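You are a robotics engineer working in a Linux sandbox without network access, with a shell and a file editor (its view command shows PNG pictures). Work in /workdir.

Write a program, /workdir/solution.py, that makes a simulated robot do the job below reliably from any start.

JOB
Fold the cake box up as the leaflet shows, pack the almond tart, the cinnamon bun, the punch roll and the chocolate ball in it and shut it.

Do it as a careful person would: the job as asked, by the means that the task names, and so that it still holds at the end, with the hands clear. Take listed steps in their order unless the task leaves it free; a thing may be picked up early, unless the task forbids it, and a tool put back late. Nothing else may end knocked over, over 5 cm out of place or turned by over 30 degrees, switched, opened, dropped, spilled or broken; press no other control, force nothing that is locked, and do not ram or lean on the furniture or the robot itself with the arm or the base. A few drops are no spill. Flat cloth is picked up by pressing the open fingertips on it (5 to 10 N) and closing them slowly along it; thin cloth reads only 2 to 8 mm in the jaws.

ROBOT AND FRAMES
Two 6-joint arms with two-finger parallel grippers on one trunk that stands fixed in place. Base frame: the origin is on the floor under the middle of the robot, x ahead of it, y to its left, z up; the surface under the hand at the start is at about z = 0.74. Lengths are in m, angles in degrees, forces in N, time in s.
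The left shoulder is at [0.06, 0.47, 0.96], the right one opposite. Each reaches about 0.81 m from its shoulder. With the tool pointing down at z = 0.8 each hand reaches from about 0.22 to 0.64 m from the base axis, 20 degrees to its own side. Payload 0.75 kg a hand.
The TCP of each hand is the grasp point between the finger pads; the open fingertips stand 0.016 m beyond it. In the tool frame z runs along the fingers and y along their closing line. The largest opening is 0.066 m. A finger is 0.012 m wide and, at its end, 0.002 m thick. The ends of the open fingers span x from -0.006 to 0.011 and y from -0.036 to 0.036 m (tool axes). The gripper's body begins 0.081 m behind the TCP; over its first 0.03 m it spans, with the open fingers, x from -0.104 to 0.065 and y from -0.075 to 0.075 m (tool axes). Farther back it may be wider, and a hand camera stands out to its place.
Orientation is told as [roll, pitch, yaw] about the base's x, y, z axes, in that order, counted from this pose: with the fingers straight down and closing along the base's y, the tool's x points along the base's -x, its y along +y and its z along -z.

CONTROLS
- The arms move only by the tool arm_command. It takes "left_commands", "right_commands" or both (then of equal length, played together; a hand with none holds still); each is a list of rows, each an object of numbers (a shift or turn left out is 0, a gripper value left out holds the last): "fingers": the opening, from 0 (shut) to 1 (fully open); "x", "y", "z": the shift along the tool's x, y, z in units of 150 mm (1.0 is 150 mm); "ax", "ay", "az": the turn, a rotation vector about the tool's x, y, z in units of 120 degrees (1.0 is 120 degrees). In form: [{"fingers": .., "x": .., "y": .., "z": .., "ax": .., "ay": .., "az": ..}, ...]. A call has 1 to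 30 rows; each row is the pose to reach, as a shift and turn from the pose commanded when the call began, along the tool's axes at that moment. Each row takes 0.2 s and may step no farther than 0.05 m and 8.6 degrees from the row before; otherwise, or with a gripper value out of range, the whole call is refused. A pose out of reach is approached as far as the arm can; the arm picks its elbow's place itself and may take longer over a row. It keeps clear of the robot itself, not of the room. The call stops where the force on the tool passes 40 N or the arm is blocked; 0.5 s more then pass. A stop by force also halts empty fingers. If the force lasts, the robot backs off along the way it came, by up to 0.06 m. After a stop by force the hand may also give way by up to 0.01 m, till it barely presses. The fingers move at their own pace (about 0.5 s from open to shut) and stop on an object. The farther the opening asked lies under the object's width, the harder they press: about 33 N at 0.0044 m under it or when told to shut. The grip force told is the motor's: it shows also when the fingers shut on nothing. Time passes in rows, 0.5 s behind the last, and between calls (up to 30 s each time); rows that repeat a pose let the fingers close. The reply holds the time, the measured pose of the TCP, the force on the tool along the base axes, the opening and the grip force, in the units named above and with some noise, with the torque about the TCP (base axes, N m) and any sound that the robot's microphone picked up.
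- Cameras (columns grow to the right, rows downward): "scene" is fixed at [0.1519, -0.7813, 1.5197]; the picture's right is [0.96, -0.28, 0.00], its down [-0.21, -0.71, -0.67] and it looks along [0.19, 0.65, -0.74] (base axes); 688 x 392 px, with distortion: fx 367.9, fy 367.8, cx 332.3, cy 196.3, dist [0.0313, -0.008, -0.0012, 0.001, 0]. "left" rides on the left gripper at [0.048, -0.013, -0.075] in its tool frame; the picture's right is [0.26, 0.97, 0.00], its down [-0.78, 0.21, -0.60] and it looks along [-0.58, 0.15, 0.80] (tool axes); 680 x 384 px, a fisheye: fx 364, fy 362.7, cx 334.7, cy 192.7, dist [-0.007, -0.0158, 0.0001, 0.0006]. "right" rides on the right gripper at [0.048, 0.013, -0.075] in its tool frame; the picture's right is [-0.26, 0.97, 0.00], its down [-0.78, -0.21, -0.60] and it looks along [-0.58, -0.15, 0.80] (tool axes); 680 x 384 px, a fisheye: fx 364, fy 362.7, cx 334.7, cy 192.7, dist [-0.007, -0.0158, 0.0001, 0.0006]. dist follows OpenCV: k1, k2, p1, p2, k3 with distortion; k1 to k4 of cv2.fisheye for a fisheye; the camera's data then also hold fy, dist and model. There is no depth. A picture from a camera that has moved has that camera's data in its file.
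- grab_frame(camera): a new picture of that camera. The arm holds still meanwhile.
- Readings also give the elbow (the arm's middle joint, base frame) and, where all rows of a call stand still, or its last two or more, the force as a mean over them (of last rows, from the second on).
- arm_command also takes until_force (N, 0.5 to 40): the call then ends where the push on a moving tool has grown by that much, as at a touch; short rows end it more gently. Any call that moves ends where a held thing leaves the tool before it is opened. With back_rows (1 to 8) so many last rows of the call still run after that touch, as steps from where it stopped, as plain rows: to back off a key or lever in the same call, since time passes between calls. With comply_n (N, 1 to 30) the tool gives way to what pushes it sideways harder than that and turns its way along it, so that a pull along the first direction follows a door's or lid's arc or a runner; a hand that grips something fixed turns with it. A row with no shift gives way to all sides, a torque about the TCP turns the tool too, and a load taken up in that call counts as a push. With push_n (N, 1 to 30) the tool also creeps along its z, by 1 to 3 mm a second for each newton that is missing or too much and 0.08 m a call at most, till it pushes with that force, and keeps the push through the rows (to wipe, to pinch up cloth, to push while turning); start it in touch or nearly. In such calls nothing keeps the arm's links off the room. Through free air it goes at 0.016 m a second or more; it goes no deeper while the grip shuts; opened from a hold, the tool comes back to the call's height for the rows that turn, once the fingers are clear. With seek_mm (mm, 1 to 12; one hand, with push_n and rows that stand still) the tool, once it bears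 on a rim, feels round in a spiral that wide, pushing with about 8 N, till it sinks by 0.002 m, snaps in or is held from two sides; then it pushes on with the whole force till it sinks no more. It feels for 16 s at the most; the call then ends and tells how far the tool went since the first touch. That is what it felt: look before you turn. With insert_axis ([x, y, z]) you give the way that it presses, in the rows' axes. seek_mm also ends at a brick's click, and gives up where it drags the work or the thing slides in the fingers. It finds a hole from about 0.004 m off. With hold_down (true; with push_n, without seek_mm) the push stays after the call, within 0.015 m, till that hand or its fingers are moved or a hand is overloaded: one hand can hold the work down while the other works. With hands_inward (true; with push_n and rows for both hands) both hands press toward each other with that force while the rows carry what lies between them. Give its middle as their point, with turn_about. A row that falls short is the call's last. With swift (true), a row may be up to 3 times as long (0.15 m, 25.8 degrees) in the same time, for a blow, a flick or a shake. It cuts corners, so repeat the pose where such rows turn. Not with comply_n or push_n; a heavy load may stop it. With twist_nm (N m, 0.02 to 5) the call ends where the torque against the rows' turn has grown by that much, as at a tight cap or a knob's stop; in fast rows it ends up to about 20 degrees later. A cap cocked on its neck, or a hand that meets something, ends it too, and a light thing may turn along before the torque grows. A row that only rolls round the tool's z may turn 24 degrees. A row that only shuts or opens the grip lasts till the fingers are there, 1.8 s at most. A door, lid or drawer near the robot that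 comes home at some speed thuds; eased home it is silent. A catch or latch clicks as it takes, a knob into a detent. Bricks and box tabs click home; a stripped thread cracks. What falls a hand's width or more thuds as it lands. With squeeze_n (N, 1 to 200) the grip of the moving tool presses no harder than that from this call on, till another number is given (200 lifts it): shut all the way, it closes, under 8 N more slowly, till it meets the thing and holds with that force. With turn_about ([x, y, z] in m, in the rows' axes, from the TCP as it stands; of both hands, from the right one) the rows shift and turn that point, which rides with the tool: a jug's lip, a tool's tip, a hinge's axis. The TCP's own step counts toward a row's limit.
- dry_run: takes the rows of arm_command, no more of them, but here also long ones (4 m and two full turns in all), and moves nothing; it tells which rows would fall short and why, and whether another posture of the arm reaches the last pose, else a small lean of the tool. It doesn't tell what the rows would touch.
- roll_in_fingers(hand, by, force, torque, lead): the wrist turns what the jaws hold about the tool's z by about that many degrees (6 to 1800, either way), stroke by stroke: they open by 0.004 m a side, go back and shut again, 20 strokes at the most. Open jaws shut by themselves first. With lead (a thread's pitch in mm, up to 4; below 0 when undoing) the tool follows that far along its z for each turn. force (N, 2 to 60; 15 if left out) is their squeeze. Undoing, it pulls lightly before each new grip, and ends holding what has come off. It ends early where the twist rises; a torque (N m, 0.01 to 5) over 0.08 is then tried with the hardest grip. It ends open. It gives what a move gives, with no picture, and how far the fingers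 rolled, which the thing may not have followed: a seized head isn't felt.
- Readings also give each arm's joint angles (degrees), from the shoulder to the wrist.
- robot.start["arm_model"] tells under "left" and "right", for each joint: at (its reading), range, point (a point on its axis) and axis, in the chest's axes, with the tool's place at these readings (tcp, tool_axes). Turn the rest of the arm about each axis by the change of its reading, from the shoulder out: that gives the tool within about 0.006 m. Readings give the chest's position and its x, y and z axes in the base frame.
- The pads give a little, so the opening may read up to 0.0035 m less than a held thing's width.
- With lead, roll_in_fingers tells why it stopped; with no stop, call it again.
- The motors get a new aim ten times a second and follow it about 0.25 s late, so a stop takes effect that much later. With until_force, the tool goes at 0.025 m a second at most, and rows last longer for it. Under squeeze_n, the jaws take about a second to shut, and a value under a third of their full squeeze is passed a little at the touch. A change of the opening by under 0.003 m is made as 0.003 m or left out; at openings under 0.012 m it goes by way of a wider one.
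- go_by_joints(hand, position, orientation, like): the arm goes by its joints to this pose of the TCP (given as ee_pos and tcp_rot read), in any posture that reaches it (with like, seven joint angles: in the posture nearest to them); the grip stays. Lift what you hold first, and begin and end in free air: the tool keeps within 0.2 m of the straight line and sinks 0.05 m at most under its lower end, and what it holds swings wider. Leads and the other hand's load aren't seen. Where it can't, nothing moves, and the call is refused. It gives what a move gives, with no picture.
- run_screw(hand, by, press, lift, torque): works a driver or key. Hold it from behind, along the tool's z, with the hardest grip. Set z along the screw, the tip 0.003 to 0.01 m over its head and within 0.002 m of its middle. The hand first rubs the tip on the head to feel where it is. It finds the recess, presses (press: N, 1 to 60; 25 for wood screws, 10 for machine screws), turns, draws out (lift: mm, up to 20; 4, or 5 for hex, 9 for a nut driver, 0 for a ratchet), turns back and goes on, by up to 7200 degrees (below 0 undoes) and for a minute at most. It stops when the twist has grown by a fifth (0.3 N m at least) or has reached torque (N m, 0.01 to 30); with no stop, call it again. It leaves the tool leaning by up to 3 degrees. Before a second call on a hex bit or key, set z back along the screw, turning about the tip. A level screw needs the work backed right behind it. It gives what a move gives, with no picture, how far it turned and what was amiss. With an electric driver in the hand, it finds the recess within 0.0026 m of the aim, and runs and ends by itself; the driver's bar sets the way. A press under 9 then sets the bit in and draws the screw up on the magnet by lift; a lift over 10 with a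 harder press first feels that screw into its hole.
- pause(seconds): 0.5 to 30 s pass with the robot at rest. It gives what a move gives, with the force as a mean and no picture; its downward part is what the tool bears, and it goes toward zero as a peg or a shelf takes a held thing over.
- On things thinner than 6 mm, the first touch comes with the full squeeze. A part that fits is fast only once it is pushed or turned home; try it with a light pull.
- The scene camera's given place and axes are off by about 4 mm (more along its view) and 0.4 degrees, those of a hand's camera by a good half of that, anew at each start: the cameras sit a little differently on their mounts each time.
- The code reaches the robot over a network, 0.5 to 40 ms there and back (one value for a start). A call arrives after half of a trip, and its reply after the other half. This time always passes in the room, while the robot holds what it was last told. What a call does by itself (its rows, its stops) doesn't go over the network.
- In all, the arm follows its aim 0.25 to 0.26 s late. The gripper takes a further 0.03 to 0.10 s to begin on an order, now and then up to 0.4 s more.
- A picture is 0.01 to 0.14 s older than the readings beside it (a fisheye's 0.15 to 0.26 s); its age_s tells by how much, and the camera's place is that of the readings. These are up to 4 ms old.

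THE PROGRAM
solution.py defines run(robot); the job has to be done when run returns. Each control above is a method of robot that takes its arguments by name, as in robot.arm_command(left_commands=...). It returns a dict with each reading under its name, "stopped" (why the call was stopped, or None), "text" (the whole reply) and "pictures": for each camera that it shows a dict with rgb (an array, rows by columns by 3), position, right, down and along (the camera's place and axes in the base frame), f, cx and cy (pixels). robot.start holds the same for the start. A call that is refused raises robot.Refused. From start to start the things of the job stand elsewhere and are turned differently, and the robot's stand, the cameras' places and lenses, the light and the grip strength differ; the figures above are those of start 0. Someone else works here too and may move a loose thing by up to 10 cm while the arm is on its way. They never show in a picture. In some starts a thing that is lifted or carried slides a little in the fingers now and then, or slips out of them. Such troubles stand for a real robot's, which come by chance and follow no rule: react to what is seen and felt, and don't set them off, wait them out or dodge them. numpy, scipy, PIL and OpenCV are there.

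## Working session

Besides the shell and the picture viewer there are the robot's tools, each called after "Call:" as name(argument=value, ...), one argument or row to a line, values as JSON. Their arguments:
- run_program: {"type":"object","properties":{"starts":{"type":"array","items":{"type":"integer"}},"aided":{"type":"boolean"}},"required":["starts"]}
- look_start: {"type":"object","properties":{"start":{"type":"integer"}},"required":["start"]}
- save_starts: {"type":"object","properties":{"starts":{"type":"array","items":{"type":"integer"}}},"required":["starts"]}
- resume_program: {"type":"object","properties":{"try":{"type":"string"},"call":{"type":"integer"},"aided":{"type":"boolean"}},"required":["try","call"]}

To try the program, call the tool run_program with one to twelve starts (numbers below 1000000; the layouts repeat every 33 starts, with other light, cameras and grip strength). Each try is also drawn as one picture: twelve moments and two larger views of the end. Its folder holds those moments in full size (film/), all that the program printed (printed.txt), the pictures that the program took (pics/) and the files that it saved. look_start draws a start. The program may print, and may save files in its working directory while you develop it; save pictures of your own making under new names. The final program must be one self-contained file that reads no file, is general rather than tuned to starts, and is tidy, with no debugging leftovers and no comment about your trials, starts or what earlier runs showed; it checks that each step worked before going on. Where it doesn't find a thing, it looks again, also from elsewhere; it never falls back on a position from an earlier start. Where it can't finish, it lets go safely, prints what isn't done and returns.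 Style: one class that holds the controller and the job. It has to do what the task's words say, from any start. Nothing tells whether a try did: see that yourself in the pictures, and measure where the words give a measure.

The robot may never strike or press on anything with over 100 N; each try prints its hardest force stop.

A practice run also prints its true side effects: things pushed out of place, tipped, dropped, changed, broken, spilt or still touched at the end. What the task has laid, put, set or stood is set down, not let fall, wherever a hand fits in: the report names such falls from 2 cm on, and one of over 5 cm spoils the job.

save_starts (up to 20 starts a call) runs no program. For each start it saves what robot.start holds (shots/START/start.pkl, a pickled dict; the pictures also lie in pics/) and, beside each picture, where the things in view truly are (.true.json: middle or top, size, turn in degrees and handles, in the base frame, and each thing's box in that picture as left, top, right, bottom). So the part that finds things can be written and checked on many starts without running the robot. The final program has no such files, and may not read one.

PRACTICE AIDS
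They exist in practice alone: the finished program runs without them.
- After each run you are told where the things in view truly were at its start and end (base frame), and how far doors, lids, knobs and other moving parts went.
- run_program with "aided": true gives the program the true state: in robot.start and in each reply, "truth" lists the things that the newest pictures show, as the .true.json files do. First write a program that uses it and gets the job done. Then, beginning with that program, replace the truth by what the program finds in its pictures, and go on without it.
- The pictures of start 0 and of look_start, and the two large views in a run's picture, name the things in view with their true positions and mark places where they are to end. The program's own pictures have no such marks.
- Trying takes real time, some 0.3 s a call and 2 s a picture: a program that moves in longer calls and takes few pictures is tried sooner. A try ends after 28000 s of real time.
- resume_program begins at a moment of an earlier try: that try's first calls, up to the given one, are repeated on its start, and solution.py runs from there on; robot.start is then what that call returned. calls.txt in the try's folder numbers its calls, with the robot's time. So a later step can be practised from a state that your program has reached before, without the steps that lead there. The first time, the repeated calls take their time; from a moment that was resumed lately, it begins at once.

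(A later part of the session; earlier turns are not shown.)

```bash
cd /workdir && wc -l core.py job.py dev.py && cat core.py
```

```text
  640 core.py
  977 job.py
   73 dev.py
 1690 total
import re
from contextlib import suppress

import cv2
import numpy as np
from scipy.ndimage import map_coordinates
from scipy.spatial.transform import Rotation

# Lengths are in millimetres and angles in degrees, except in calls to the robot.
TABLE = 740.0
HANDS = ('left', 'right')
SIDE = {'right': 1, 'left': -1}
DOWN = np.diag([-1.0, 1.0, -1.0])
EX, EY, EZ = np.eye(3)
SHOULDER = {hand: np.array([60.0, -470.0 * s, 960.0]) for hand, s in SIDE.items()}

# The arm: upper arm (forward, up), forearm, wrist to TCP.
UPPER, FORE, HAND = np.array([59.6, 0.0, 300.0]), 300.0, 199.7
TIP = np.array([3.7, 0.0, 16.0])
# Silhouette lines of the finger nearer to the hand camera and of the farther one.
FINGER_LINES = np.array([
    [[[9, 4.4, 14], [14, 18.1, -14]], [[7, -0.2, 16], [1.5, -0.25, 16]], [[-1.45, 0, 14], [-3.95, 0, -14]]],
    [[[9, 5.6, 14], [14, 20.5, -14]], [[7, -0.25, 16], [1.5, -0.25, 16]], [[-1.15, 0, 14], [-7.0, 0, -14]]]])


class Trouble(Exception):
    """A step could not be done."""


class Stopped(Trouble):
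    """A move was cut short."""


def mirrored(half):
    return half + [(-x, y) for x, y in half[::-1]]


def blank():
    """The panels of the box: name -> (parent, point on the crease, crease axis, outline), lying flat.

    The origin is the middle of the floor; y runs towards the lid and x towards the right side.
    """
    panels = {
        'floor': (None, (0, 0), (1, 0), mirrored([(83.5, -87.1), (83.5, 87.1)])),
        'front': ('floor', (0, -87.1), (-1, 0), mirrored([(84.3, -139.2), (84.3, -87.1)])),
        'top': ('front', (0, -139.2), (-1, 0), mirrored([(81.3, -143.9), (82.5, -139.2)])),
        'inner': ('top', (0, -143.9), (-1, 0), mirrored(
            [(29.5, -194.5), (30.5, -196.2), (62, -196.2), (63, -194.5), (78.5, -194.5), (81.3, -143.9)])),
        'back': ('floor', (0, 87.1), (1, 0), mirrored([(83, 87.1), (83, 139.3)])),
        'lid': ('back', (0, 139.3), (1, 0), mirrored([(80.3, 139.3), (80.3, 307)])),
        'flap': ('lid', (0, 307), (1, 0), mirrored([(75, 307), (64, 352.4)])),
    }
    for s, tag in ((1, '+'), (-1, '-')):
        for name, parent, point, axis, outline in (
                ('side', 'floor', (83.5, 0), (0, -s), [(83.5, -84.7), (135.6, -84.7), (135.6, 84.7), (83.5, 84.7)]),
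                ('ear', 'side' + tag, (110, -84.7), (-1, 0),
                 [(86, -144.4), (124.5, -144.4), (134.5, -126), (134.5, -84.7), (86, -84.7)]),
                ('heel', 'side' + tag, (110, 84.7), (1, 0),
                 [(86.3, 84.7), (134.5, 84.7), (134.5, 122.5), (124.3, 142), (86.3, 142)]),
                ('wing', 'lid', (80.3, 222), (0, -s),
                 [(80.3, 143.8), (88, 146.5), (96, 152), (110.3, 168), (124.3, 192), (124.3, 284.6), (80.3, 302)])):
            panels[name + tag] = (parent, (s * point[0], point[1]), axis, [(s * x, y) for x, y in outline][::s])
    return panels


PANELS = blank()
NAMES = list(PANELS)
MAP_CORNER, MAP_SHAPE, MAP_STEP = np.array([200.0, -100.0]), (45, 58), 10.0
SLOTS = [[(s * 28, -84), (s * 28, -80.3), (s * 64.5, -80.3), (s * 64.5, -84)][::s] for s in (1, -1)]

# Layout of the estimated state: for each arm its joint offsets, base shift and camera mount;
# the scene camera's mount; the box's place (x, y, yaw) and its creases; the error of one picture.
ARM = {'left': 0, 'right': 15}
SCENE, BOX, SHOT, SIZE = 30, 36, 53, 59
CREASE = {name: BOX + 2 + i for i, name in enumerate(NAMES) if i}


def turn(axis, angle=None):
    """Rotation matrix about a unit axis, or of a rotation vector."""
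    axis = np.asarray(axis, float)
    return cv2.Rodrigues(np.radians(axis if angle is None else axis * angle))[0]


def turn_vector(R):
    return Rotation.from_matrix(R).as_rotvec(degrees=True)


def unit(v):
    v = np.asarray(v, float)
    return v / (np.linalg.norm(v, axis=-1, keepdims=True) + 1e-12)


def wrap(angle):
    return (angle + 180) % 360 - 180


def chain(hand, q):
    """TCP, tool axes and the (point, axis) of each joint at joint angles q."""
    s = SIDE[hand]
    shoulder = SHOULDER[hand]
    A = turn(EZ, s * q[0])
    elbow = shoulder + A @ turn(EY, q[1]) @ UPPER
    F = A @ turn(EY, q[1] + q[2])
    wrist = elbow + FORE * F[:, 2]
    G = F @ turn(EZ, s * q[3])
    R = G @ turn(EY, q[4]) @ turn(EZ, s * q[5])
    joints = [(shoulder, s * EZ), (shoulder, A[:, 1]), (elbow, A[:, 1]),
              (wrist, s * F[:, 2]), (wrist, G[:, 1]), (wrist, s * R[:, 2])]
    return wrist + HAND * R[:, 2], R, joints


def solve(hand, p, R, like=None):
    """Joint angles of a tool pose, in the wrist posture nearest to `like`; None out of reach."""
    s = SIDE[hand]
    w = p - HAND * R[:, 2] - SHOULDER[hand]
    d, upper = np.linalg.norm(w), np.linalg.norm(UPPER)
    if not 60 < d < upper + FORE:
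        return None
    heading, slope = np.degrees([np.arctan2(w[1], w[0]), np.arctan2(np.hypot(w[0], w[1]), w[2])])
    lift = slope - np.degrees(np.arccos((upper ** 2 + d * d - FORE ** 2) / (2 * upper * d))
                              + np.arctan2(UPPER[0], UPPER[2]))
    fore = slope + np.degrees(np.arccos((FORE ** 2 + d * d - upper ** 2) / (2 * FORE * d)))
    M = (turn(EZ, heading) @ turn(EY, fore)).T @ R
    bend, roll = np.degrees([np.arccos(np.clip(M[2, 2], -1, 1)), np.arctan2(M[1, 2], M[0, 2])])
    if like is not None and abs(wrap(s * roll - like[3])) > 90:
        bend, roll = -bend, wrap(roll + 180)
    N = (turn(EZ, roll) @ turn(EY, bend)).T @ M
    return np.array([s * heading, lift, fore - lift, s * roll, bend, s * np.degrees(np.arctan2(N[1, 0], N[0, 0]))])


def servo_error(hand, q, press=0.0):
    """How far each joint sags past its command while the tool presses down, and how far friction holds it back."""
    p, R, joints = chain(hand, q)
    shoulder, elbow, wrist = joints[0][0], joints[2][0], joints[3][0]
    weights = [(shoulder + 0.65 * (elbow - shoulder), 8.8, 1), (elbow + 0.6 * (wrist - elbow), 8.3, 2),
               (wrist + R @ [-8, 0, 90], 7.4, 5), (p + R @ TIP, -press, 5)]
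    load = np.array([sum(w * (a[1] * (c[0] - o[0]) - a[0] * (c[1] - o[1])) for c, w, k in weights if k >= j) / 1000
                     for j, (o, a) in enumerate(joints)])
    return load * [0, 0.152, 0.145, 0.85, 0.8, 0], np.array([0.24, 0.3 + 0.055 * abs(load[1]), 0.46, 0.15, 0.1, 0.38])


def project(lens, position, axes, points):
    """Pixels of points for a camera at `position` whose `axes` are its right, down and along."""
    x, y, z = np.moveaxis((points - position) @ axes, -1, 0)
    k = lens['dist']
    if lens['model'] == 'fisheye':
        r = np.hypot(x, y) + 1e-9
        t = np.arctan2(r, z)
        scale = t * np.polyval([k[3], k[2], k[1], k[0], 1], t * t) / r
        u, v, unseen = x * scale, y * scale, t > 1.35
    else:
        x, y = x / np.maximum(z, 1), y / np.maximum(z, 1)
        r = x * x + y * y
        scale = np.polyval([k[4], k[1], k[0], 1], r)
        u = x * scale + 2 * k[2] * x * y + k[3] * (r + 2 * x * x)
        v = y * scale + 2 * k[3] * x * y + k[2] * (r + 2 * y * y)
        unseen = r > 2.5
    pixels = np.stack([u * lens['f'] + lens['cx'], v * lens['fy'] + lens['cy']], -1)
    pixels[unseen] = -1000
    return pixels


def panel_frames(x):
    """For each panel the rotation and shift that take its flat coordinates to the base frame."""
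    frames = {'floor': (turn(EZ, x[BOX + 2]), np.array([x[BOX], x[BOX + 1], TABLE + 1]))}
    for name in NAMES[1:]:
        parent, point, axis, _ = PANELS[name]
        R, t = frames[parent]
        folded = R @ turn([*axis, 0], x[CREASE[name]])
        frames[name] = folded, t + (R - folded) @ [*point, 0]
    return frames


def inside(outline, points):
    a = np.asarray(outline, float)
    b = np.roll(a, -1, 0)
    x, y = points[:, :1], points[:, 1:2]
    spans = (a[:, 1] > y) != (b[:, 1] > y)
    return (spans & (x < a[:, 0] + (y - a[:, 1]) * (b[:, 0] - a[:, 0]) / (b[:, 1] - a[:, 1] + 1e-9))).sum(1) % 2 == 1


def first_hit(frames, origin, points):
    """Distance along the rays from origin through the points to the nearest card, and that panel's index."""
    rays = unit(points - origin)
    depth, which = np.full(len(rays), np.inf), np.full(len(rays), -1)
    for i, name in enumerate(NAMES):
        R, t = frames[name]
        o, d = (origin - t) @ R, rays @ R
        s = -o[2] / np.where(abs(d[:, 2]) < 1e-9, 1e-9, d[:, 2])
        at = o[:2] + s[:, None] * d[:, :2]
        hit = (s > 0) & (s < depth) & inside(PANELS[name][3], at)
        if not i:
            hit &= ~inside(SLOTS[0], at) & ~inside(SLOTS[1], at)
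        depth[hit], which[hit] = s[hit], i
    return depth, which


def edge_samples(step=5.0):
    """Points along all panel edges: panel index, flat place, direction and inward normal."""
    index, place, along = [], [], []
    for i, outline in list(enumerate(p[3] for p in PANELS.values())) + [(0, s) for s in SLOTS]:
        corners = np.array(outline, float)
        for a, b in zip(corners, np.roll(corners, -1, 0)):
            length = np.linalg.norm(b - a)
            count = int((length - 3) / step)
            for k in range(count):
                index.append(i)
                place.append([*(a + unit(b - a) * (1.5 + (length - 3) * (k + 0.5) / count)), 0])
                along.append([*unit(b - a), 0])
    return np.array(index), np.array(place), np.array(along), np.cross(EZ, along)


EDGE_PANEL, EDGE_PLACE, EDGE_ALONG, EDGE_INWARD = edge_samples()


def ramp(values, low, high):
    return np.clip((values - low) / (high - low), 0, 1).astype(np.float32)


def filled(image, size):
    """The image with all hollows narrower than `size` filled up."""
    return cv2.morphologyEx(np.float32(image), cv2.MORPH_CLOSE, np.ones((size, size)))


def pastry_looks(name, u, v):
    """The height of a pastry's outline, and (colour, weight, region) of what is seen at places (u, v) around it."""
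    r, oval, side = np.hypot(u, v), np.hypot(u / 27.5, v / 19.5), abs(v) < 10
    return {
        'almond tart': (21, [('crust', 1.4, abs(oval - 1) < 0.06), ('crust', -1.8, oval < 0.8), ('dark', -2, oval < 0.8),
                             ('green', -2, oval < 0.8), ('orange', -1, oval < 0.8)]),
        'cinnamon bun': (17, [('swirled', 0.7, r < 25), ('orange', 0.35, r < 25), ('orange', -1, abs(r - 34) < 4)]),
        'punch roll': (17, [('green', 0.8, side & (abs(u) < 19)), ('dark', 0.2, side & (abs(abs(u) - 27) < 5)),
                            ('green', -1, (abs(abs(v) - 19) < 4) & (abs(u) < 25))]),
        'chocolate ball': (12, [('speckled', 1.1, r < 16), ('speckled', -1, abs(r - 28) < 4), ('orange', -0.6, r < 16)]),
    }[name]


class Core:
    def __init__(self, robot):
        self.robot = robot
        self.reading = robot.start
        self.x = np.zeros(SIZE)
        arm = [1, 0.7, 0.7, 3, 3, 4, 6, 6, 4, 0.9, 0.9, 3.4, 0.25, 0.25, 0.25]
        self.P = np.diag(np.square(arm * 2 + [4, 4, 10, 0.5, 0.5, 0.5] + [15, 15, 3] + [0.01] * 14 + [1] * 6))
        self.goal = {hand: self.joints(hand) for hand in HANDS}
        self.aim = {hand: q - servo_error(hand, q)[0] for hand, q in self.goal.items()}
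        self.way = {hand: np.zeros(6) for hand in HANDS}
        self.press = {hand: 0.0 for hand in HANDS}
        self.gap = {hand: 66.0 for hand in HANDS}
        self.merit = self.clicks = 0
        self.places = {}
        self.bare = np.zeros(MAP_SHAPE, np.float32)
        self.calls = 0  # DEV

    # ---- where the hands and cameras truly are

    def joints(self, hand):
        r = self.reading
        R = Rotation.from_euler('xyz', r[hand + '_tcp_rot'], degrees=True).as_matrix() @ DOWN
        told = np.delete(r[hand + '_joint angles'], 2)
        q = solve(hand, 1000 * np.array(r[hand + '_ee_pos']), R, told)
        return told if q is None or abs(q - told).max() > 0.5 else q

    def tool(self, hand, q=None, x=None):
        x = (self.x if x is None else x)[ARM[hand]:]
        p, R, _ = chain(hand, (self.joints(hand) if q is None else q) + x[:6])
        return p + x[6:9], R

    def joints_for(self, hand, p, R, like=None):
        x = self.x[ARM[hand]:]
        q = solve(hand, p - x[6:9], R, like)
        return None if q is None else q - x[:6]

    def opening(self, hand):
        return 1000 * self.reading[hand + '_opening']

    @staticmethod
    def mount(hand, x):
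        """Place and axes of a hand's camera in its tool frame."""
        s, x = SIDE[hand], x[ARM[hand]:]
        axes = np.array([[-0.2560 * s, -0.7757, -0.5768], [0.9667, -0.2054 * s, -0.1527 * s], [0, -0.5967, 0.8025]])
        return np.array([48, 12.45 * s, -74.6]) + axes @ x[9:12], axes @ turn(x[12:15])

    def camera(self, shot, x=None):
        x = self.x if x is None else x
        if shot['name'] == 'scene':
            axes = np.c_[shot['right'], shot['down'], shot['along']]
            return 1000 * np.array(shot['position']) + axes @ x[SCENE:SCENE + 3], axes @ turn(x[SCENE + 3:SCENE + 6])
        p, R = self.tool(shot['name'], shot['joints'], x)
        place, axes = self.mount(shot['name'], x)
        return p + R @ place + x[SHOT:SHOT + 3], turn(x[SHOT + 3:SHOT + 6]) @ R @ axes

    def call(self, control, **arguments):
        self.calls += 1  # DEV
        try:
            reply = getattr(self.robot, control)(**arguments)
        except self.robot.Refused as refusal:
            self.log('REFUSED', control, refusal)  # DEV
            raise Stopped(str(refusal)) from refusal
        if 'time' in reply:
            self.reading = reply
        self.clicks += ''.join(re.findall('heard:.*', reply['text'])).count('click')
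        self.reply = reply if control != 'dry_run' else self.reply  # DEV
        return reply

    def photo(self, name):
        if name != 'scene':
            self.call('pause', seconds=0.5)
        shot = dict(self.call('grab_frame', camera=name)['pictures'][name], name=name)
        if name != 'scene':
            shot['joints'], shot['opening'] = self.joints(name), self.opening(name)
        self.x[SHOT:] = 0
        self.P[SHOT:], self.P[:, SHOT:] = 0, 0
        self.P[SHOT:, SHOT:] = np.diag(np.square([0.5] * 3 + [0.12] * 3))
        return shot

    # ---- fitting the model to pictures

    def fit(self, shot, find_edges, rounds=7, free=None):
        """Updates the state from the edges in one picture; returns the share of the expected edges that agree.

        find_edges(x) gives a function from a state to pixels, the edges' normals there, and a search along those.
        """
        x, P = self.x.copy(), self.P.copy()
        information = np.linalg.inv(self.P)
        for k in range(rounds):
            spread = P + self.P * 0.3 ** k
            pixels, normal, search = find_edges(x)
            if len(normal) < 8:
                self.merit = -np.inf
                return 0.0
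            here = pixels(x)
            J = np.zeros((len(here), SIZE))
            for i in free or self.free(shot):
                J[:, i] = ((pixels(x + 0.01 * np.eye(SIZE)[i]) - here) * normal).sum(1) / 0.01
< truncated lines 341-405 >
...] - rgb[..., 2]) / 120, rgb[..., 2] / 120
        light, bright = np.log(rgb.mean(2) + 8), rgb.max(2)
        dark = cv2.erode((bright < 0.27 * np.percentile(bright, 90)).astype(np.float32), np.ones((3, 3)))
        dark = cv2.dilate(dark, np.ones((7, 7)))
        height, width_ = bright.shape

        def find_edges(x, panels=NAMES):
            frames = panel_frames(x)
            eye, axes = self.camera(shot, x)
            R = np.array([frames[n][0] for n in NAMES])[EDGE_PANEL]
            shift = np.array([frames[n][1] for n in NAMES])[EDGE_PANEL]
            points = np.einsum('nij,nj->ni', R, EDGE_PLACE) + shift
            along, inward = np.einsum('nij,nj->ni', R, EDGE_ALONG), np.einsum('nij,nj->ni', R, EDGE_INWARD)
            ray, distance = unit(points - eye), np.linalg.norm(points - eye, axis=1)
            across = unit(np.cross(ray, along))
            facing = (across * inward).sum(1)
            across *= np.sign(facing)[:, None]
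            # The silhouette is the edge of whichever face of the card lies farther out.
            place = EDGE_PLACE - 0.8 * np.sign((across * R[:, :, 2]).sum(1))[:, None] * EZ
            gap = across * (distance * 1.6 / shot['f'])[:, None]
            depth_in, own = first_hit(frames, eye, points + gap)
            depth_out, behind = first_hit(frames, eye, points - gap)
            far_out = first_hit(frames, eye, points - 2.2 * gap)[1]
            uv = project(shot, eye, axes, points)
            seen = (own == EDGE_PANEL) & (abs(facing) > 0.1) & (uv > 3).all(1) & (uv < [width_ - 4, height - 4]).all(1)
            outline = (behind < 0) & (far_out < 0)
            # In front of flat card an upright panel shows as darker.
            level = np.array([abs(frames[n][0][2, 2]) for n in NAMES])
            overlap = (behind >= 0) & (far_out == behind) & (depth_out > distance + 8) & (level[behind] > level[EDGE_PANEL] + 0.4)
            use = seen & (outline | overlap) & np.isin(EDGE_PANEL, [NAMES.index(n) for n in panels])
            panel, place, outline = EDGE_PANEL[use], place[use], outline[use]
            normal = unit(project(shot, eye, axes, points[use] + 0.1 * along[use]) - uv[use]) @ [[0, -1], [1, 0]]
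            normal *= np.sign(((project(shot, eye, axes, (points + gap)[use]) - uv[use]) * normal).sum(1))[:, None]

            def pixels(state):
                moved = panel_frames(state)
                turned = np.array([moved[n][0] for n in NAMES])[panel]
                at = np.einsum('nij,nj->ni', turned, place) + np.array([moved[n][1] for n in NAMES])[panel]
                return project(shot, *self.camera(shot, state), at)

            def search(here, width):
                def rise(image):
                    values = self.profiles(image, here, normal)[1]
                    return values[:, 6:] - values[:, :-6]
                steps, hidden = self.profiles(dark, here, normal, outside=1.0)
                score = np.where(outline[:, None], np.minimum(rise(brown), -rise(blue)), -rise(light))
                score[(hidden[:, 6:] > 0) | (hidden[:, :-6] > 0)] = 0
                clear = hidden[:, abs(steps) < 3].max(1, initial=0) == 0
                return *self.best_step(steps[3:-3], score, width, 0.08), clear * np.where(outline, 1, 0.4)
            return pixels, normal, search
        return find_edges

    def fit_box(self, shot):
        return self.fit(shot, self.box_edges(shot))

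    def from_above(self, shot, corner, shape, step, height=0.0):
        """The picture as it falls on a level plane, in rows along x and columns along y; black where unseen."""
        grid = np.moveaxis(np.indices(shape), 0, -1) * step + corner
        uv = project(shot, *self.camera(shot), np.dstack([grid, np.full(shape, TABLE + height)])).astype(np.float32)
        return cv2.remap(shot['rgb'], uv[..., 0], uv[..., 1], cv2.INTER_LINEAR).astype(np.float32)

    def spot_box(self, shot, reach, yaws):
        """Searches a picture for the box as it is folded; returns its (x, y, yaw) and the share of its area that speaks for it."""
        x, eye, step, half = self.x.copy(), self.camera(shot)[0], 6.0, 75
        corner, size = x[BOX:BOX + 2] - reach - half * step, int(2 * reach / step) + 2 * half + 1
        view = self.from_above(shot, corner, (size, size), step)
        light, brown = view.mean(2), np.log((view[..., 0] + 4) / (view[..., 2] + 4))
        bright = np.percentile(light[light > 0], 95) if light.any() else 1.0
        brown -= np.percentile(brown[light >= min(0.7 * bright, light.max())], 20)
        card = (np.clip((brown - 0.22) / 0.12, -1, 1) * ((light > 0.4 * bright) & (brown < 0.75))).astype(np.float32)
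        found = []
        for x[BOX + 2] in yaws:
            shape = np.zeros((2 * half + 1,) * 2, np.uint8)
            for name, (R, t) in panel_frames(x).items():
                rays = np.array(PANELS[name][3]) @ R[:, :2].T + t - eye
                shadow = eye[:2] + rays[:, :2] * (TABLE - eye[2]) / np.minimum(rays[:, 2:], -20) - x[BOX:BOX + 2]
                cv2.fillPoly(shape, [np.int32((shadow[:, ::-1] / step + half) * 16)], 1, shift=4)
            pattern = 2 * shape.astype(np.float32) - cv2.dilate(shape, np.ones((11, 11)))
            _, score, _, (column, row) = cv2.minMaxLoc(cv2.matchTemplate(card, pattern, cv2.TM_CCORR))
            found.append((np.r_[corner + (np.array([row, column]) + half) * step, x[BOX + 2]], score / abs(pattern).sum()))
        return max(found, key=lambda fit: fit[1])

    def colours(self, shot, corner, shape, step, height):
        """Maps of how well each place on a level plane shows each colour, measured against the pale table."""
        rgb = shot['rgb'][::4, ::4].reshape(-1, 3) + 4.0
        rgb = rgb[rgb.mean(1) > 0.65 * np.percentile(rgb.mean(1), 95)]
        brown = rgb[:, 0] / rgb[:, 2]
        white = np.median(rgb[brown <= np.percentile(brown, 50)], 0)
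        view = (self.from_above(shot, corner, shape, step, height) + 4) / white
        red, brown, light = np.log(view[..., 0] / view[..., 1]), np.log(view[..., 0] / view[..., 2]), view.max(2)
        shade = light / np.maximum(filled(light, 31), 0.3)
        low, high = -filled(-shade, 5), filled(shade, 5)
        orange = ramp(brown + filled(-brown, 41), 0.3, 0.55) * ramp(brown, 0.7, 0.95) * ramp(red, 0.2, 0.3) * ramp(light, 0.12, 0.25)
        return {'orange': filled(orange, 3), 'swirled': filled(orange * ramp(cv2.blur(high - low, (5, 5)), 0.03, 0.08), 3),
                'crust': ramp(red - cv2.erode(np.float32(red), np.ones((5, 5))), 0.08, 0.2) * ramp(light, 0.2, 0.35),
                'green': ramp(red, -0.1, -0.22) * ramp(light, 0.12, 0.25),
                'speckled': ramp((high - low) / (low + 0.1), 0.25, 0.6) * ramp(low, 0.55, 0.4),
                'dark': ramp(shade, 0.5, 0.35), 'bare': ramp(brown, 0.75, 0.6) * ramp(light, 0.4, 0.55)}

    def spot_pastry(self, shot, name, middle, reach):
        """Searches a picture for a pastry around a place; returns its (x, y, yaw) and a score of up to 1."""
        step, half = 1.5, 28
        grid = (np.indices((2 * half + 1,) * 2) - half) * step
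        corner, size = middle[:2] - reach - half * step, int(2 * reach / step) + 2 * half + 1
        colours = self.colours(shot, corner, (size, size), step, pastry_looks(name, 0, 0)[0])
        yaws, scores = np.arange(0, 180, 180 if name in ('cinnamon bun', 'chocolate ball') else 12), []
        for yaw in yaws:
            regions = pastry_looks(name, *np.tensordot(turn(EZ, -yaw)[:2, :2], grid, 1))[1]
            score = sum(weight * cv2.matchTemplate(colours[colour], np.float32(region / region.sum()), cv2.TM_CCORR)
                        for colour, weight, region in regions)
            scores.append(cv2.GaussianBlur(score, (0, 0), 0.8))
        scores = np.array(scores)
        best = np.unravel_index(scores.argmax(), scores.shape)
        places = np.moveaxis(np.indices(scores.shape[1:]), 0, -1)
        weights = np.maximum(scores - scores[best] + 0.1, 0) * (abs(places - best[1:]).max(2) < 6)
        centre = (weights.sum(0)[..., None] * places).sum((0, 1)) / weights.sum()
        yaw = np.angle(weights.sum((1, 2)) @ np.exp(2j * np.radians(yaws)), deg=True) / 2
        return np.r_[corner + (centre + half) * step, yaw], float(scores[best])

    def loosen(self, shift=0.0, yaw=0.0):
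        standing = [(i, 1.5) for i in CREASE.values() if abs(self.x[i]) > 8 and self.P[i, i] < 9]
        for i, sigma in [(BOX, shift), (BOX + 1, shift), (BOX + 2, yaw)] + standing:
            self.P[i, i] += sigma ** 2

    def expect(self, name, angle, sigma):
        i = CREASE[name]
        self.x[i] = angle
        self.P[i], self.P[:, i] = 0, 0
        self.P[i, i] = sigma ** 2

    # ---- moving

    def jump(self, hand, q):
        """Goes by the joints to these angles, which also fixes the pose commanded."""
        way = np.sign(q - self.joints(hand))
        sag, friction = servo_error(hand, q)
        aim = q - sag + friction * way
        p, R, _ = chain(hand, aim)
        position, orientation = np.round(p / 1000, 5), Rotation.from_matrix(R @ DOWN).as_euler('xyz', degrees=True)
        self.call('go_by_joints', hand=hand, position=position.tolist(), orientation=orientation.tolist(),
                  like=np.insert(q, 2, 0).tolist())
        self.aim[hand], self.way[hand], self.goal[hand] = aim, way, q

    def row(self, hand, aim, opening=None):
        """A row of a command that takes a hand to these joint angles and this opening."""
        (p0, R0, _), (p, R, _) = chain(hand, self.aim[hand]), chain(hand, aim)
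        values = [*((p - p0) @ R0 / 150).tolist(), *(turn_vector(R0.T @ R) / 120).tolist()]
        if opening is not None:
            values.append(float(np.clip(opening / 66, 0, 1)))
        return dict(zip(('x', 'y', 'z', 'ax', 'ay', 'az', 'fingers'), values))

    def reaches(self, hand, p, R):
        """Whether a hand can take a pose with some room to spare."""
        q = self.joints_for(hand, p - 4 * EX, R)
        if q is None or abs(q[5]) > 165 or np.linalg.norm(p - HAND * R[:, 2] - SHOULDER[hand]) > 585:
            return False
        with suppress(Stopped):
            return 'no clear posture' not in self.call('dry_run', **{hand + '_commands': [self.row(hand, q)]})['text']

    def send(self, plans, again=2, **options):
        """Plays rows of (joint aims, opening in mm or None) for one or both hands."""
        steps = {hand: [] for hand in plans}
        for hand, plan in plans.items():
            last = self.aim[hand]
            for aim, opening in plan:
                (p0, R0, _), (p, R, _) = chain(hand, last), chain(hand, aim)
                parts = int(max(np.linalg.norm(p - p0) / 46, np.linalg.norm(turn_vector(R0.T @ R)) / 8.2)) + 1
                steps[hand] += [(last + (aim - last) * (k + 1) / parts, opening) for k in range(parts)]
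                last = aim
        count = max(map(len, steps.values()))
        for first in range(0, count, 30):
            commands = {}
            for hand, plan in steps.items():
                rows = [plan[min(k, len(plan) - 1)] for k in range(first, min(first + 30, count))]
                commands[hand + '_commands'] = [self.row(hand, *row) for row in rows]
                self.aim[hand] = rows[-1][0]
            reply = self.call('arm_command', **commands, **options)
            stopped = reply['stopped'] or ''.join(re.findall('out of reach.*', reply['text']))
            if not stopped:
                continue
            self.note('STOP ' + stopped[:150], hand)  # DEV
            for hand in plans:
                q = self.joints(hand)
                self.aim[hand] = q - servo_error(hand, q)[0]
            # When card slips in the jaws or they let go of it, the robot drops its command: it is given again.
            row = re.search(r'row (\d+)', stopped)
            if row and again and ('left the tool' in stopped or 'short by 0.0 m' in stopped):
                done = first + int(row.group(1)) - 1
                rest = {hand: plan[min(done, len(plan) - 1):] for hand, plan in steps.items()}
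                return self.send(rest, again - 1, **options)
            for hand in plans:
                self.goal[hand] = self.joints(hand)
                self.way[hand], self.press[hand], self.gap[hand] = np.zeros(6), 0.0, self.opening(hand)
            raise Stopped(stopped)

    def plan(self, hand, poses, speed=25.0, spin=6.5, press=0.0, jaws=66.0, steady=False):
        """Rows that take the tool through (TCP, axes, opening) poses, making up for sag and friction."""
        q, rows = self.goal[hand], []
        p0, R0 = self.tool(hand, q)
        way, before, told, pressed = self.way[hand], self.gap[hand], self.gap[hand], self.press[hand]
        for p, R, opening in poses:
            twist = turn_vector(R @ R0.T)
            opening = before if opening is None else opening
            count = int(np.ceil(max(1, np.linalg.norm(p - p0) / speed, np.linalg.norm(twist) / spin,
                                    abs(press - pressed) / 6, abs(opening - before) / jaws)))
            end = self.joints_for(hand, p, R, q)
            if steady and end is not None:
                count = max(count, int(abs(wrap(end - q)).max() / 4) + 1)
            for t in np.arange(1, count + 1) / count:
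                new = self.joints_for(hand, p0 + t * (p - p0), turn(twist * t) @ R0, q)
                if new is None:
                    raise Trouble('a place is out of reach')
                way = np.where((abs(new - q) > 0.02) & (not steady), np.sign(new - q), way)
                q = new
                sag, friction = servo_error(hand, q, pressed + t * (press - pressed))
                # The jaws take no step under 3 mm.
                gap = before + t * (opening - before)
                if min(abs(gap - told), abs(gap - opening)) > 3.05 or t == 1:
                    told = gap
                rows.append((q - sag + friction * way, told))
            p0, R0, before, pressed = p, R, opening, press
        self.goal[hand], self.way[hand], self.press[hand], self.gap[hand] = q, way, press, before
        return rows

    def move(self, hand, poses, speed=25.0, spin=6.5, press=0.0, jaws=66.0, steady=False, wait=0, **options):
        rows = self.plan(hand, poses, speed, spin, press, jaws, steady)
        self.send({hand: rows + rows[-1:] * wait}, **options)

    def trim(self, hand, tolerance=0.7, tries=4):
        """Nudges the joints until the tool has come to its goal."""
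        goal = self.goal[hand]
        friction = servo_error(hand, goal)[1]
        for _ in range(tries):
            error = goal - self.joints(hand)
            off = abs(error) * [9, 9, 6, 3.5, 3.5, 1] > 0.6 * tolerance
            if not off.any():
                break
            way = np.where(off, np.sign(error), self.way[hand])
            aim = self.aim[hand] + off * error + 0.8 * friction * (way - self.way[hand])
            self.way[hand] = way
            self.send({hand: [(aim, None)] * 2})
```

```bash
cd /workdir && sed -n 338,408p core.py
```

```text
            step = np.zeros(SIZE)
            for scale in (1, 0.5, 0.25, 0.25):
                noise = np.hypot(0.7, scale * sigma)
                weight = found / (1 + ((offset - J @ step) / noise) ** 2) / (4 * noise ** 2)
                P = np.linalg.inv(information + J.T @ (J * weight[:, None]))
                step = P @ (J.T @ (weight * offset) - information @ (x - self.x))
            x = x + step
        self.x, self.P = x, (P + P.T) / 2
        self.debug = here, normal, offset, found  # DEV
        agrees = found & (abs(offset - J @ step) < 1.5)
        self.merit = expected @ np.where(agrees, 2, -2)
        return float(expected @ agrees / max(expected.sum(), 20))

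    def free(self, shot):
        own = range(SCENE, BOX) if shot['name'] == 'scene' else \
            [*range(ARM[shot['name']], ARM[shot['name']] + 15), *range(SHOT, SIZE)]
        return [*own, *(i for i in range(BOX, SHOT) if self.P[i, i] > 0.001)]

    @staticmethod
    def profiles(image, pixels, normal, reach=48, outside=0.0):
        steps = np.arange(-reach, reach + 0.1, 0.5)
        at = pixels[:, None] + normal[:, None] * steps[:, None]
        return steps, map_coordinates(image, [at[..., 1], at[..., 0]], order=1, cval=outside)

    @staticmethod
    def best_step(steps, score, width, least):
        """The strongest peak of each row of scores within the width, preferring near ones."""
        peak = (score[:, 1:-1] >= score[:, :-2]) & (score[:, 1:-1] > score[:, 2:]) & (score[:, :-2] > 0) & (score[:, 2:] > 0)
        near = np.clip(1 - 0.5 * (steps[1:-1] / width[:, None]) ** 2, 0, 1) * (abs(steps[1:-1]) <= width[:, None])
        rated = np.where(peak & (score[:, 1:-1] > least), np.minimum(score[:, 1:-1], 6 * least) * near + 0.01 * score[:, 1:-1] * (near > 0), 0)
        k, i = rated.argmax(1) + 1, np.arange(len(score))
        a, b, c = score[i, k - 1], score[i, k], score[i, k + 1]
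        return steps[k] + np.clip(0.25 * (a - c) / np.minimum(a - 2 * b + c, -1e-9), -0.5, 0.5), rated.max(1) > 0

    def fit_fingers(self, shot):
        hand = shot['name']
        points, along, core = [], [], []
        for s, lines in zip((SIDE[hand], -SIDE[hand]), FINGER_LINES):
            pad = np.array([0, s * shot['opening'] / 2, 0])
            for a, b in lines * [1, s, 1]:
                for t in np.linspace(0, 1, 10 if abs(a[2] - b[2]) else 5):
                    points.append(pad + a + t * (b - a))
                    along.append(unit(b - a))
                    core.append(pad + [4, 0.5 * s, 0])
        points, along, core = np.array(points), np.array(along), np.array(core)
        grey = cv2.GaussianBlur(shot['rgb'].astype(np.float32).mean(2), (0, 0), 0.7)

        def find_edges(x):
            def pixels(state, at=points):
                return project(shot, *self.mount(hand, state), at)
            normal = unit(pixels(x, points + 0.1 * along) - pixels(x)) @ [[0, -1], [1, 0]]
            normal *= -np.sign(((pixels(x, core) - pixels(x)) * normal).sum(1))[:, None]

            def search(here, width):
                steps, values = self.profiles(grey, here, normal)
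                rise = (values[:, 4:] - values[:, :-4]) * (values[:, :-4] < 0.6 * values[:, 4:])
                return *self.best_step(steps[2:-2], rise, width, 20), np.ones(len(here))
            return pixels, normal, search
        return self.fit(shot, find_edges)

    def box_edges(self, shot):
        rgb = cv2.GaussianBlur(shot['rgb'].astype(np.float32), (0, 0), 0.8)
        brown, blue = (0.73 * rgb[..., 0] - rgb[..., 2]) / 120, rgb[..., 2] / 120
        light, bright = np.log(rgb.mean(2) + 8), rgb.max(2)
        dark = cv2.erode((bright < 0.27 * np.percentile(bright, 90)).astype(np.float32), np.ones((3, 3)))
        dark = cv2.dilate(dark, np.ones((7, 7)))
        height, width_ = bright.shape

        def find_edges(x, panels=NAMES):
            frames = panel_frames(x)
            eye, axes = self.camera(shot, x)
```

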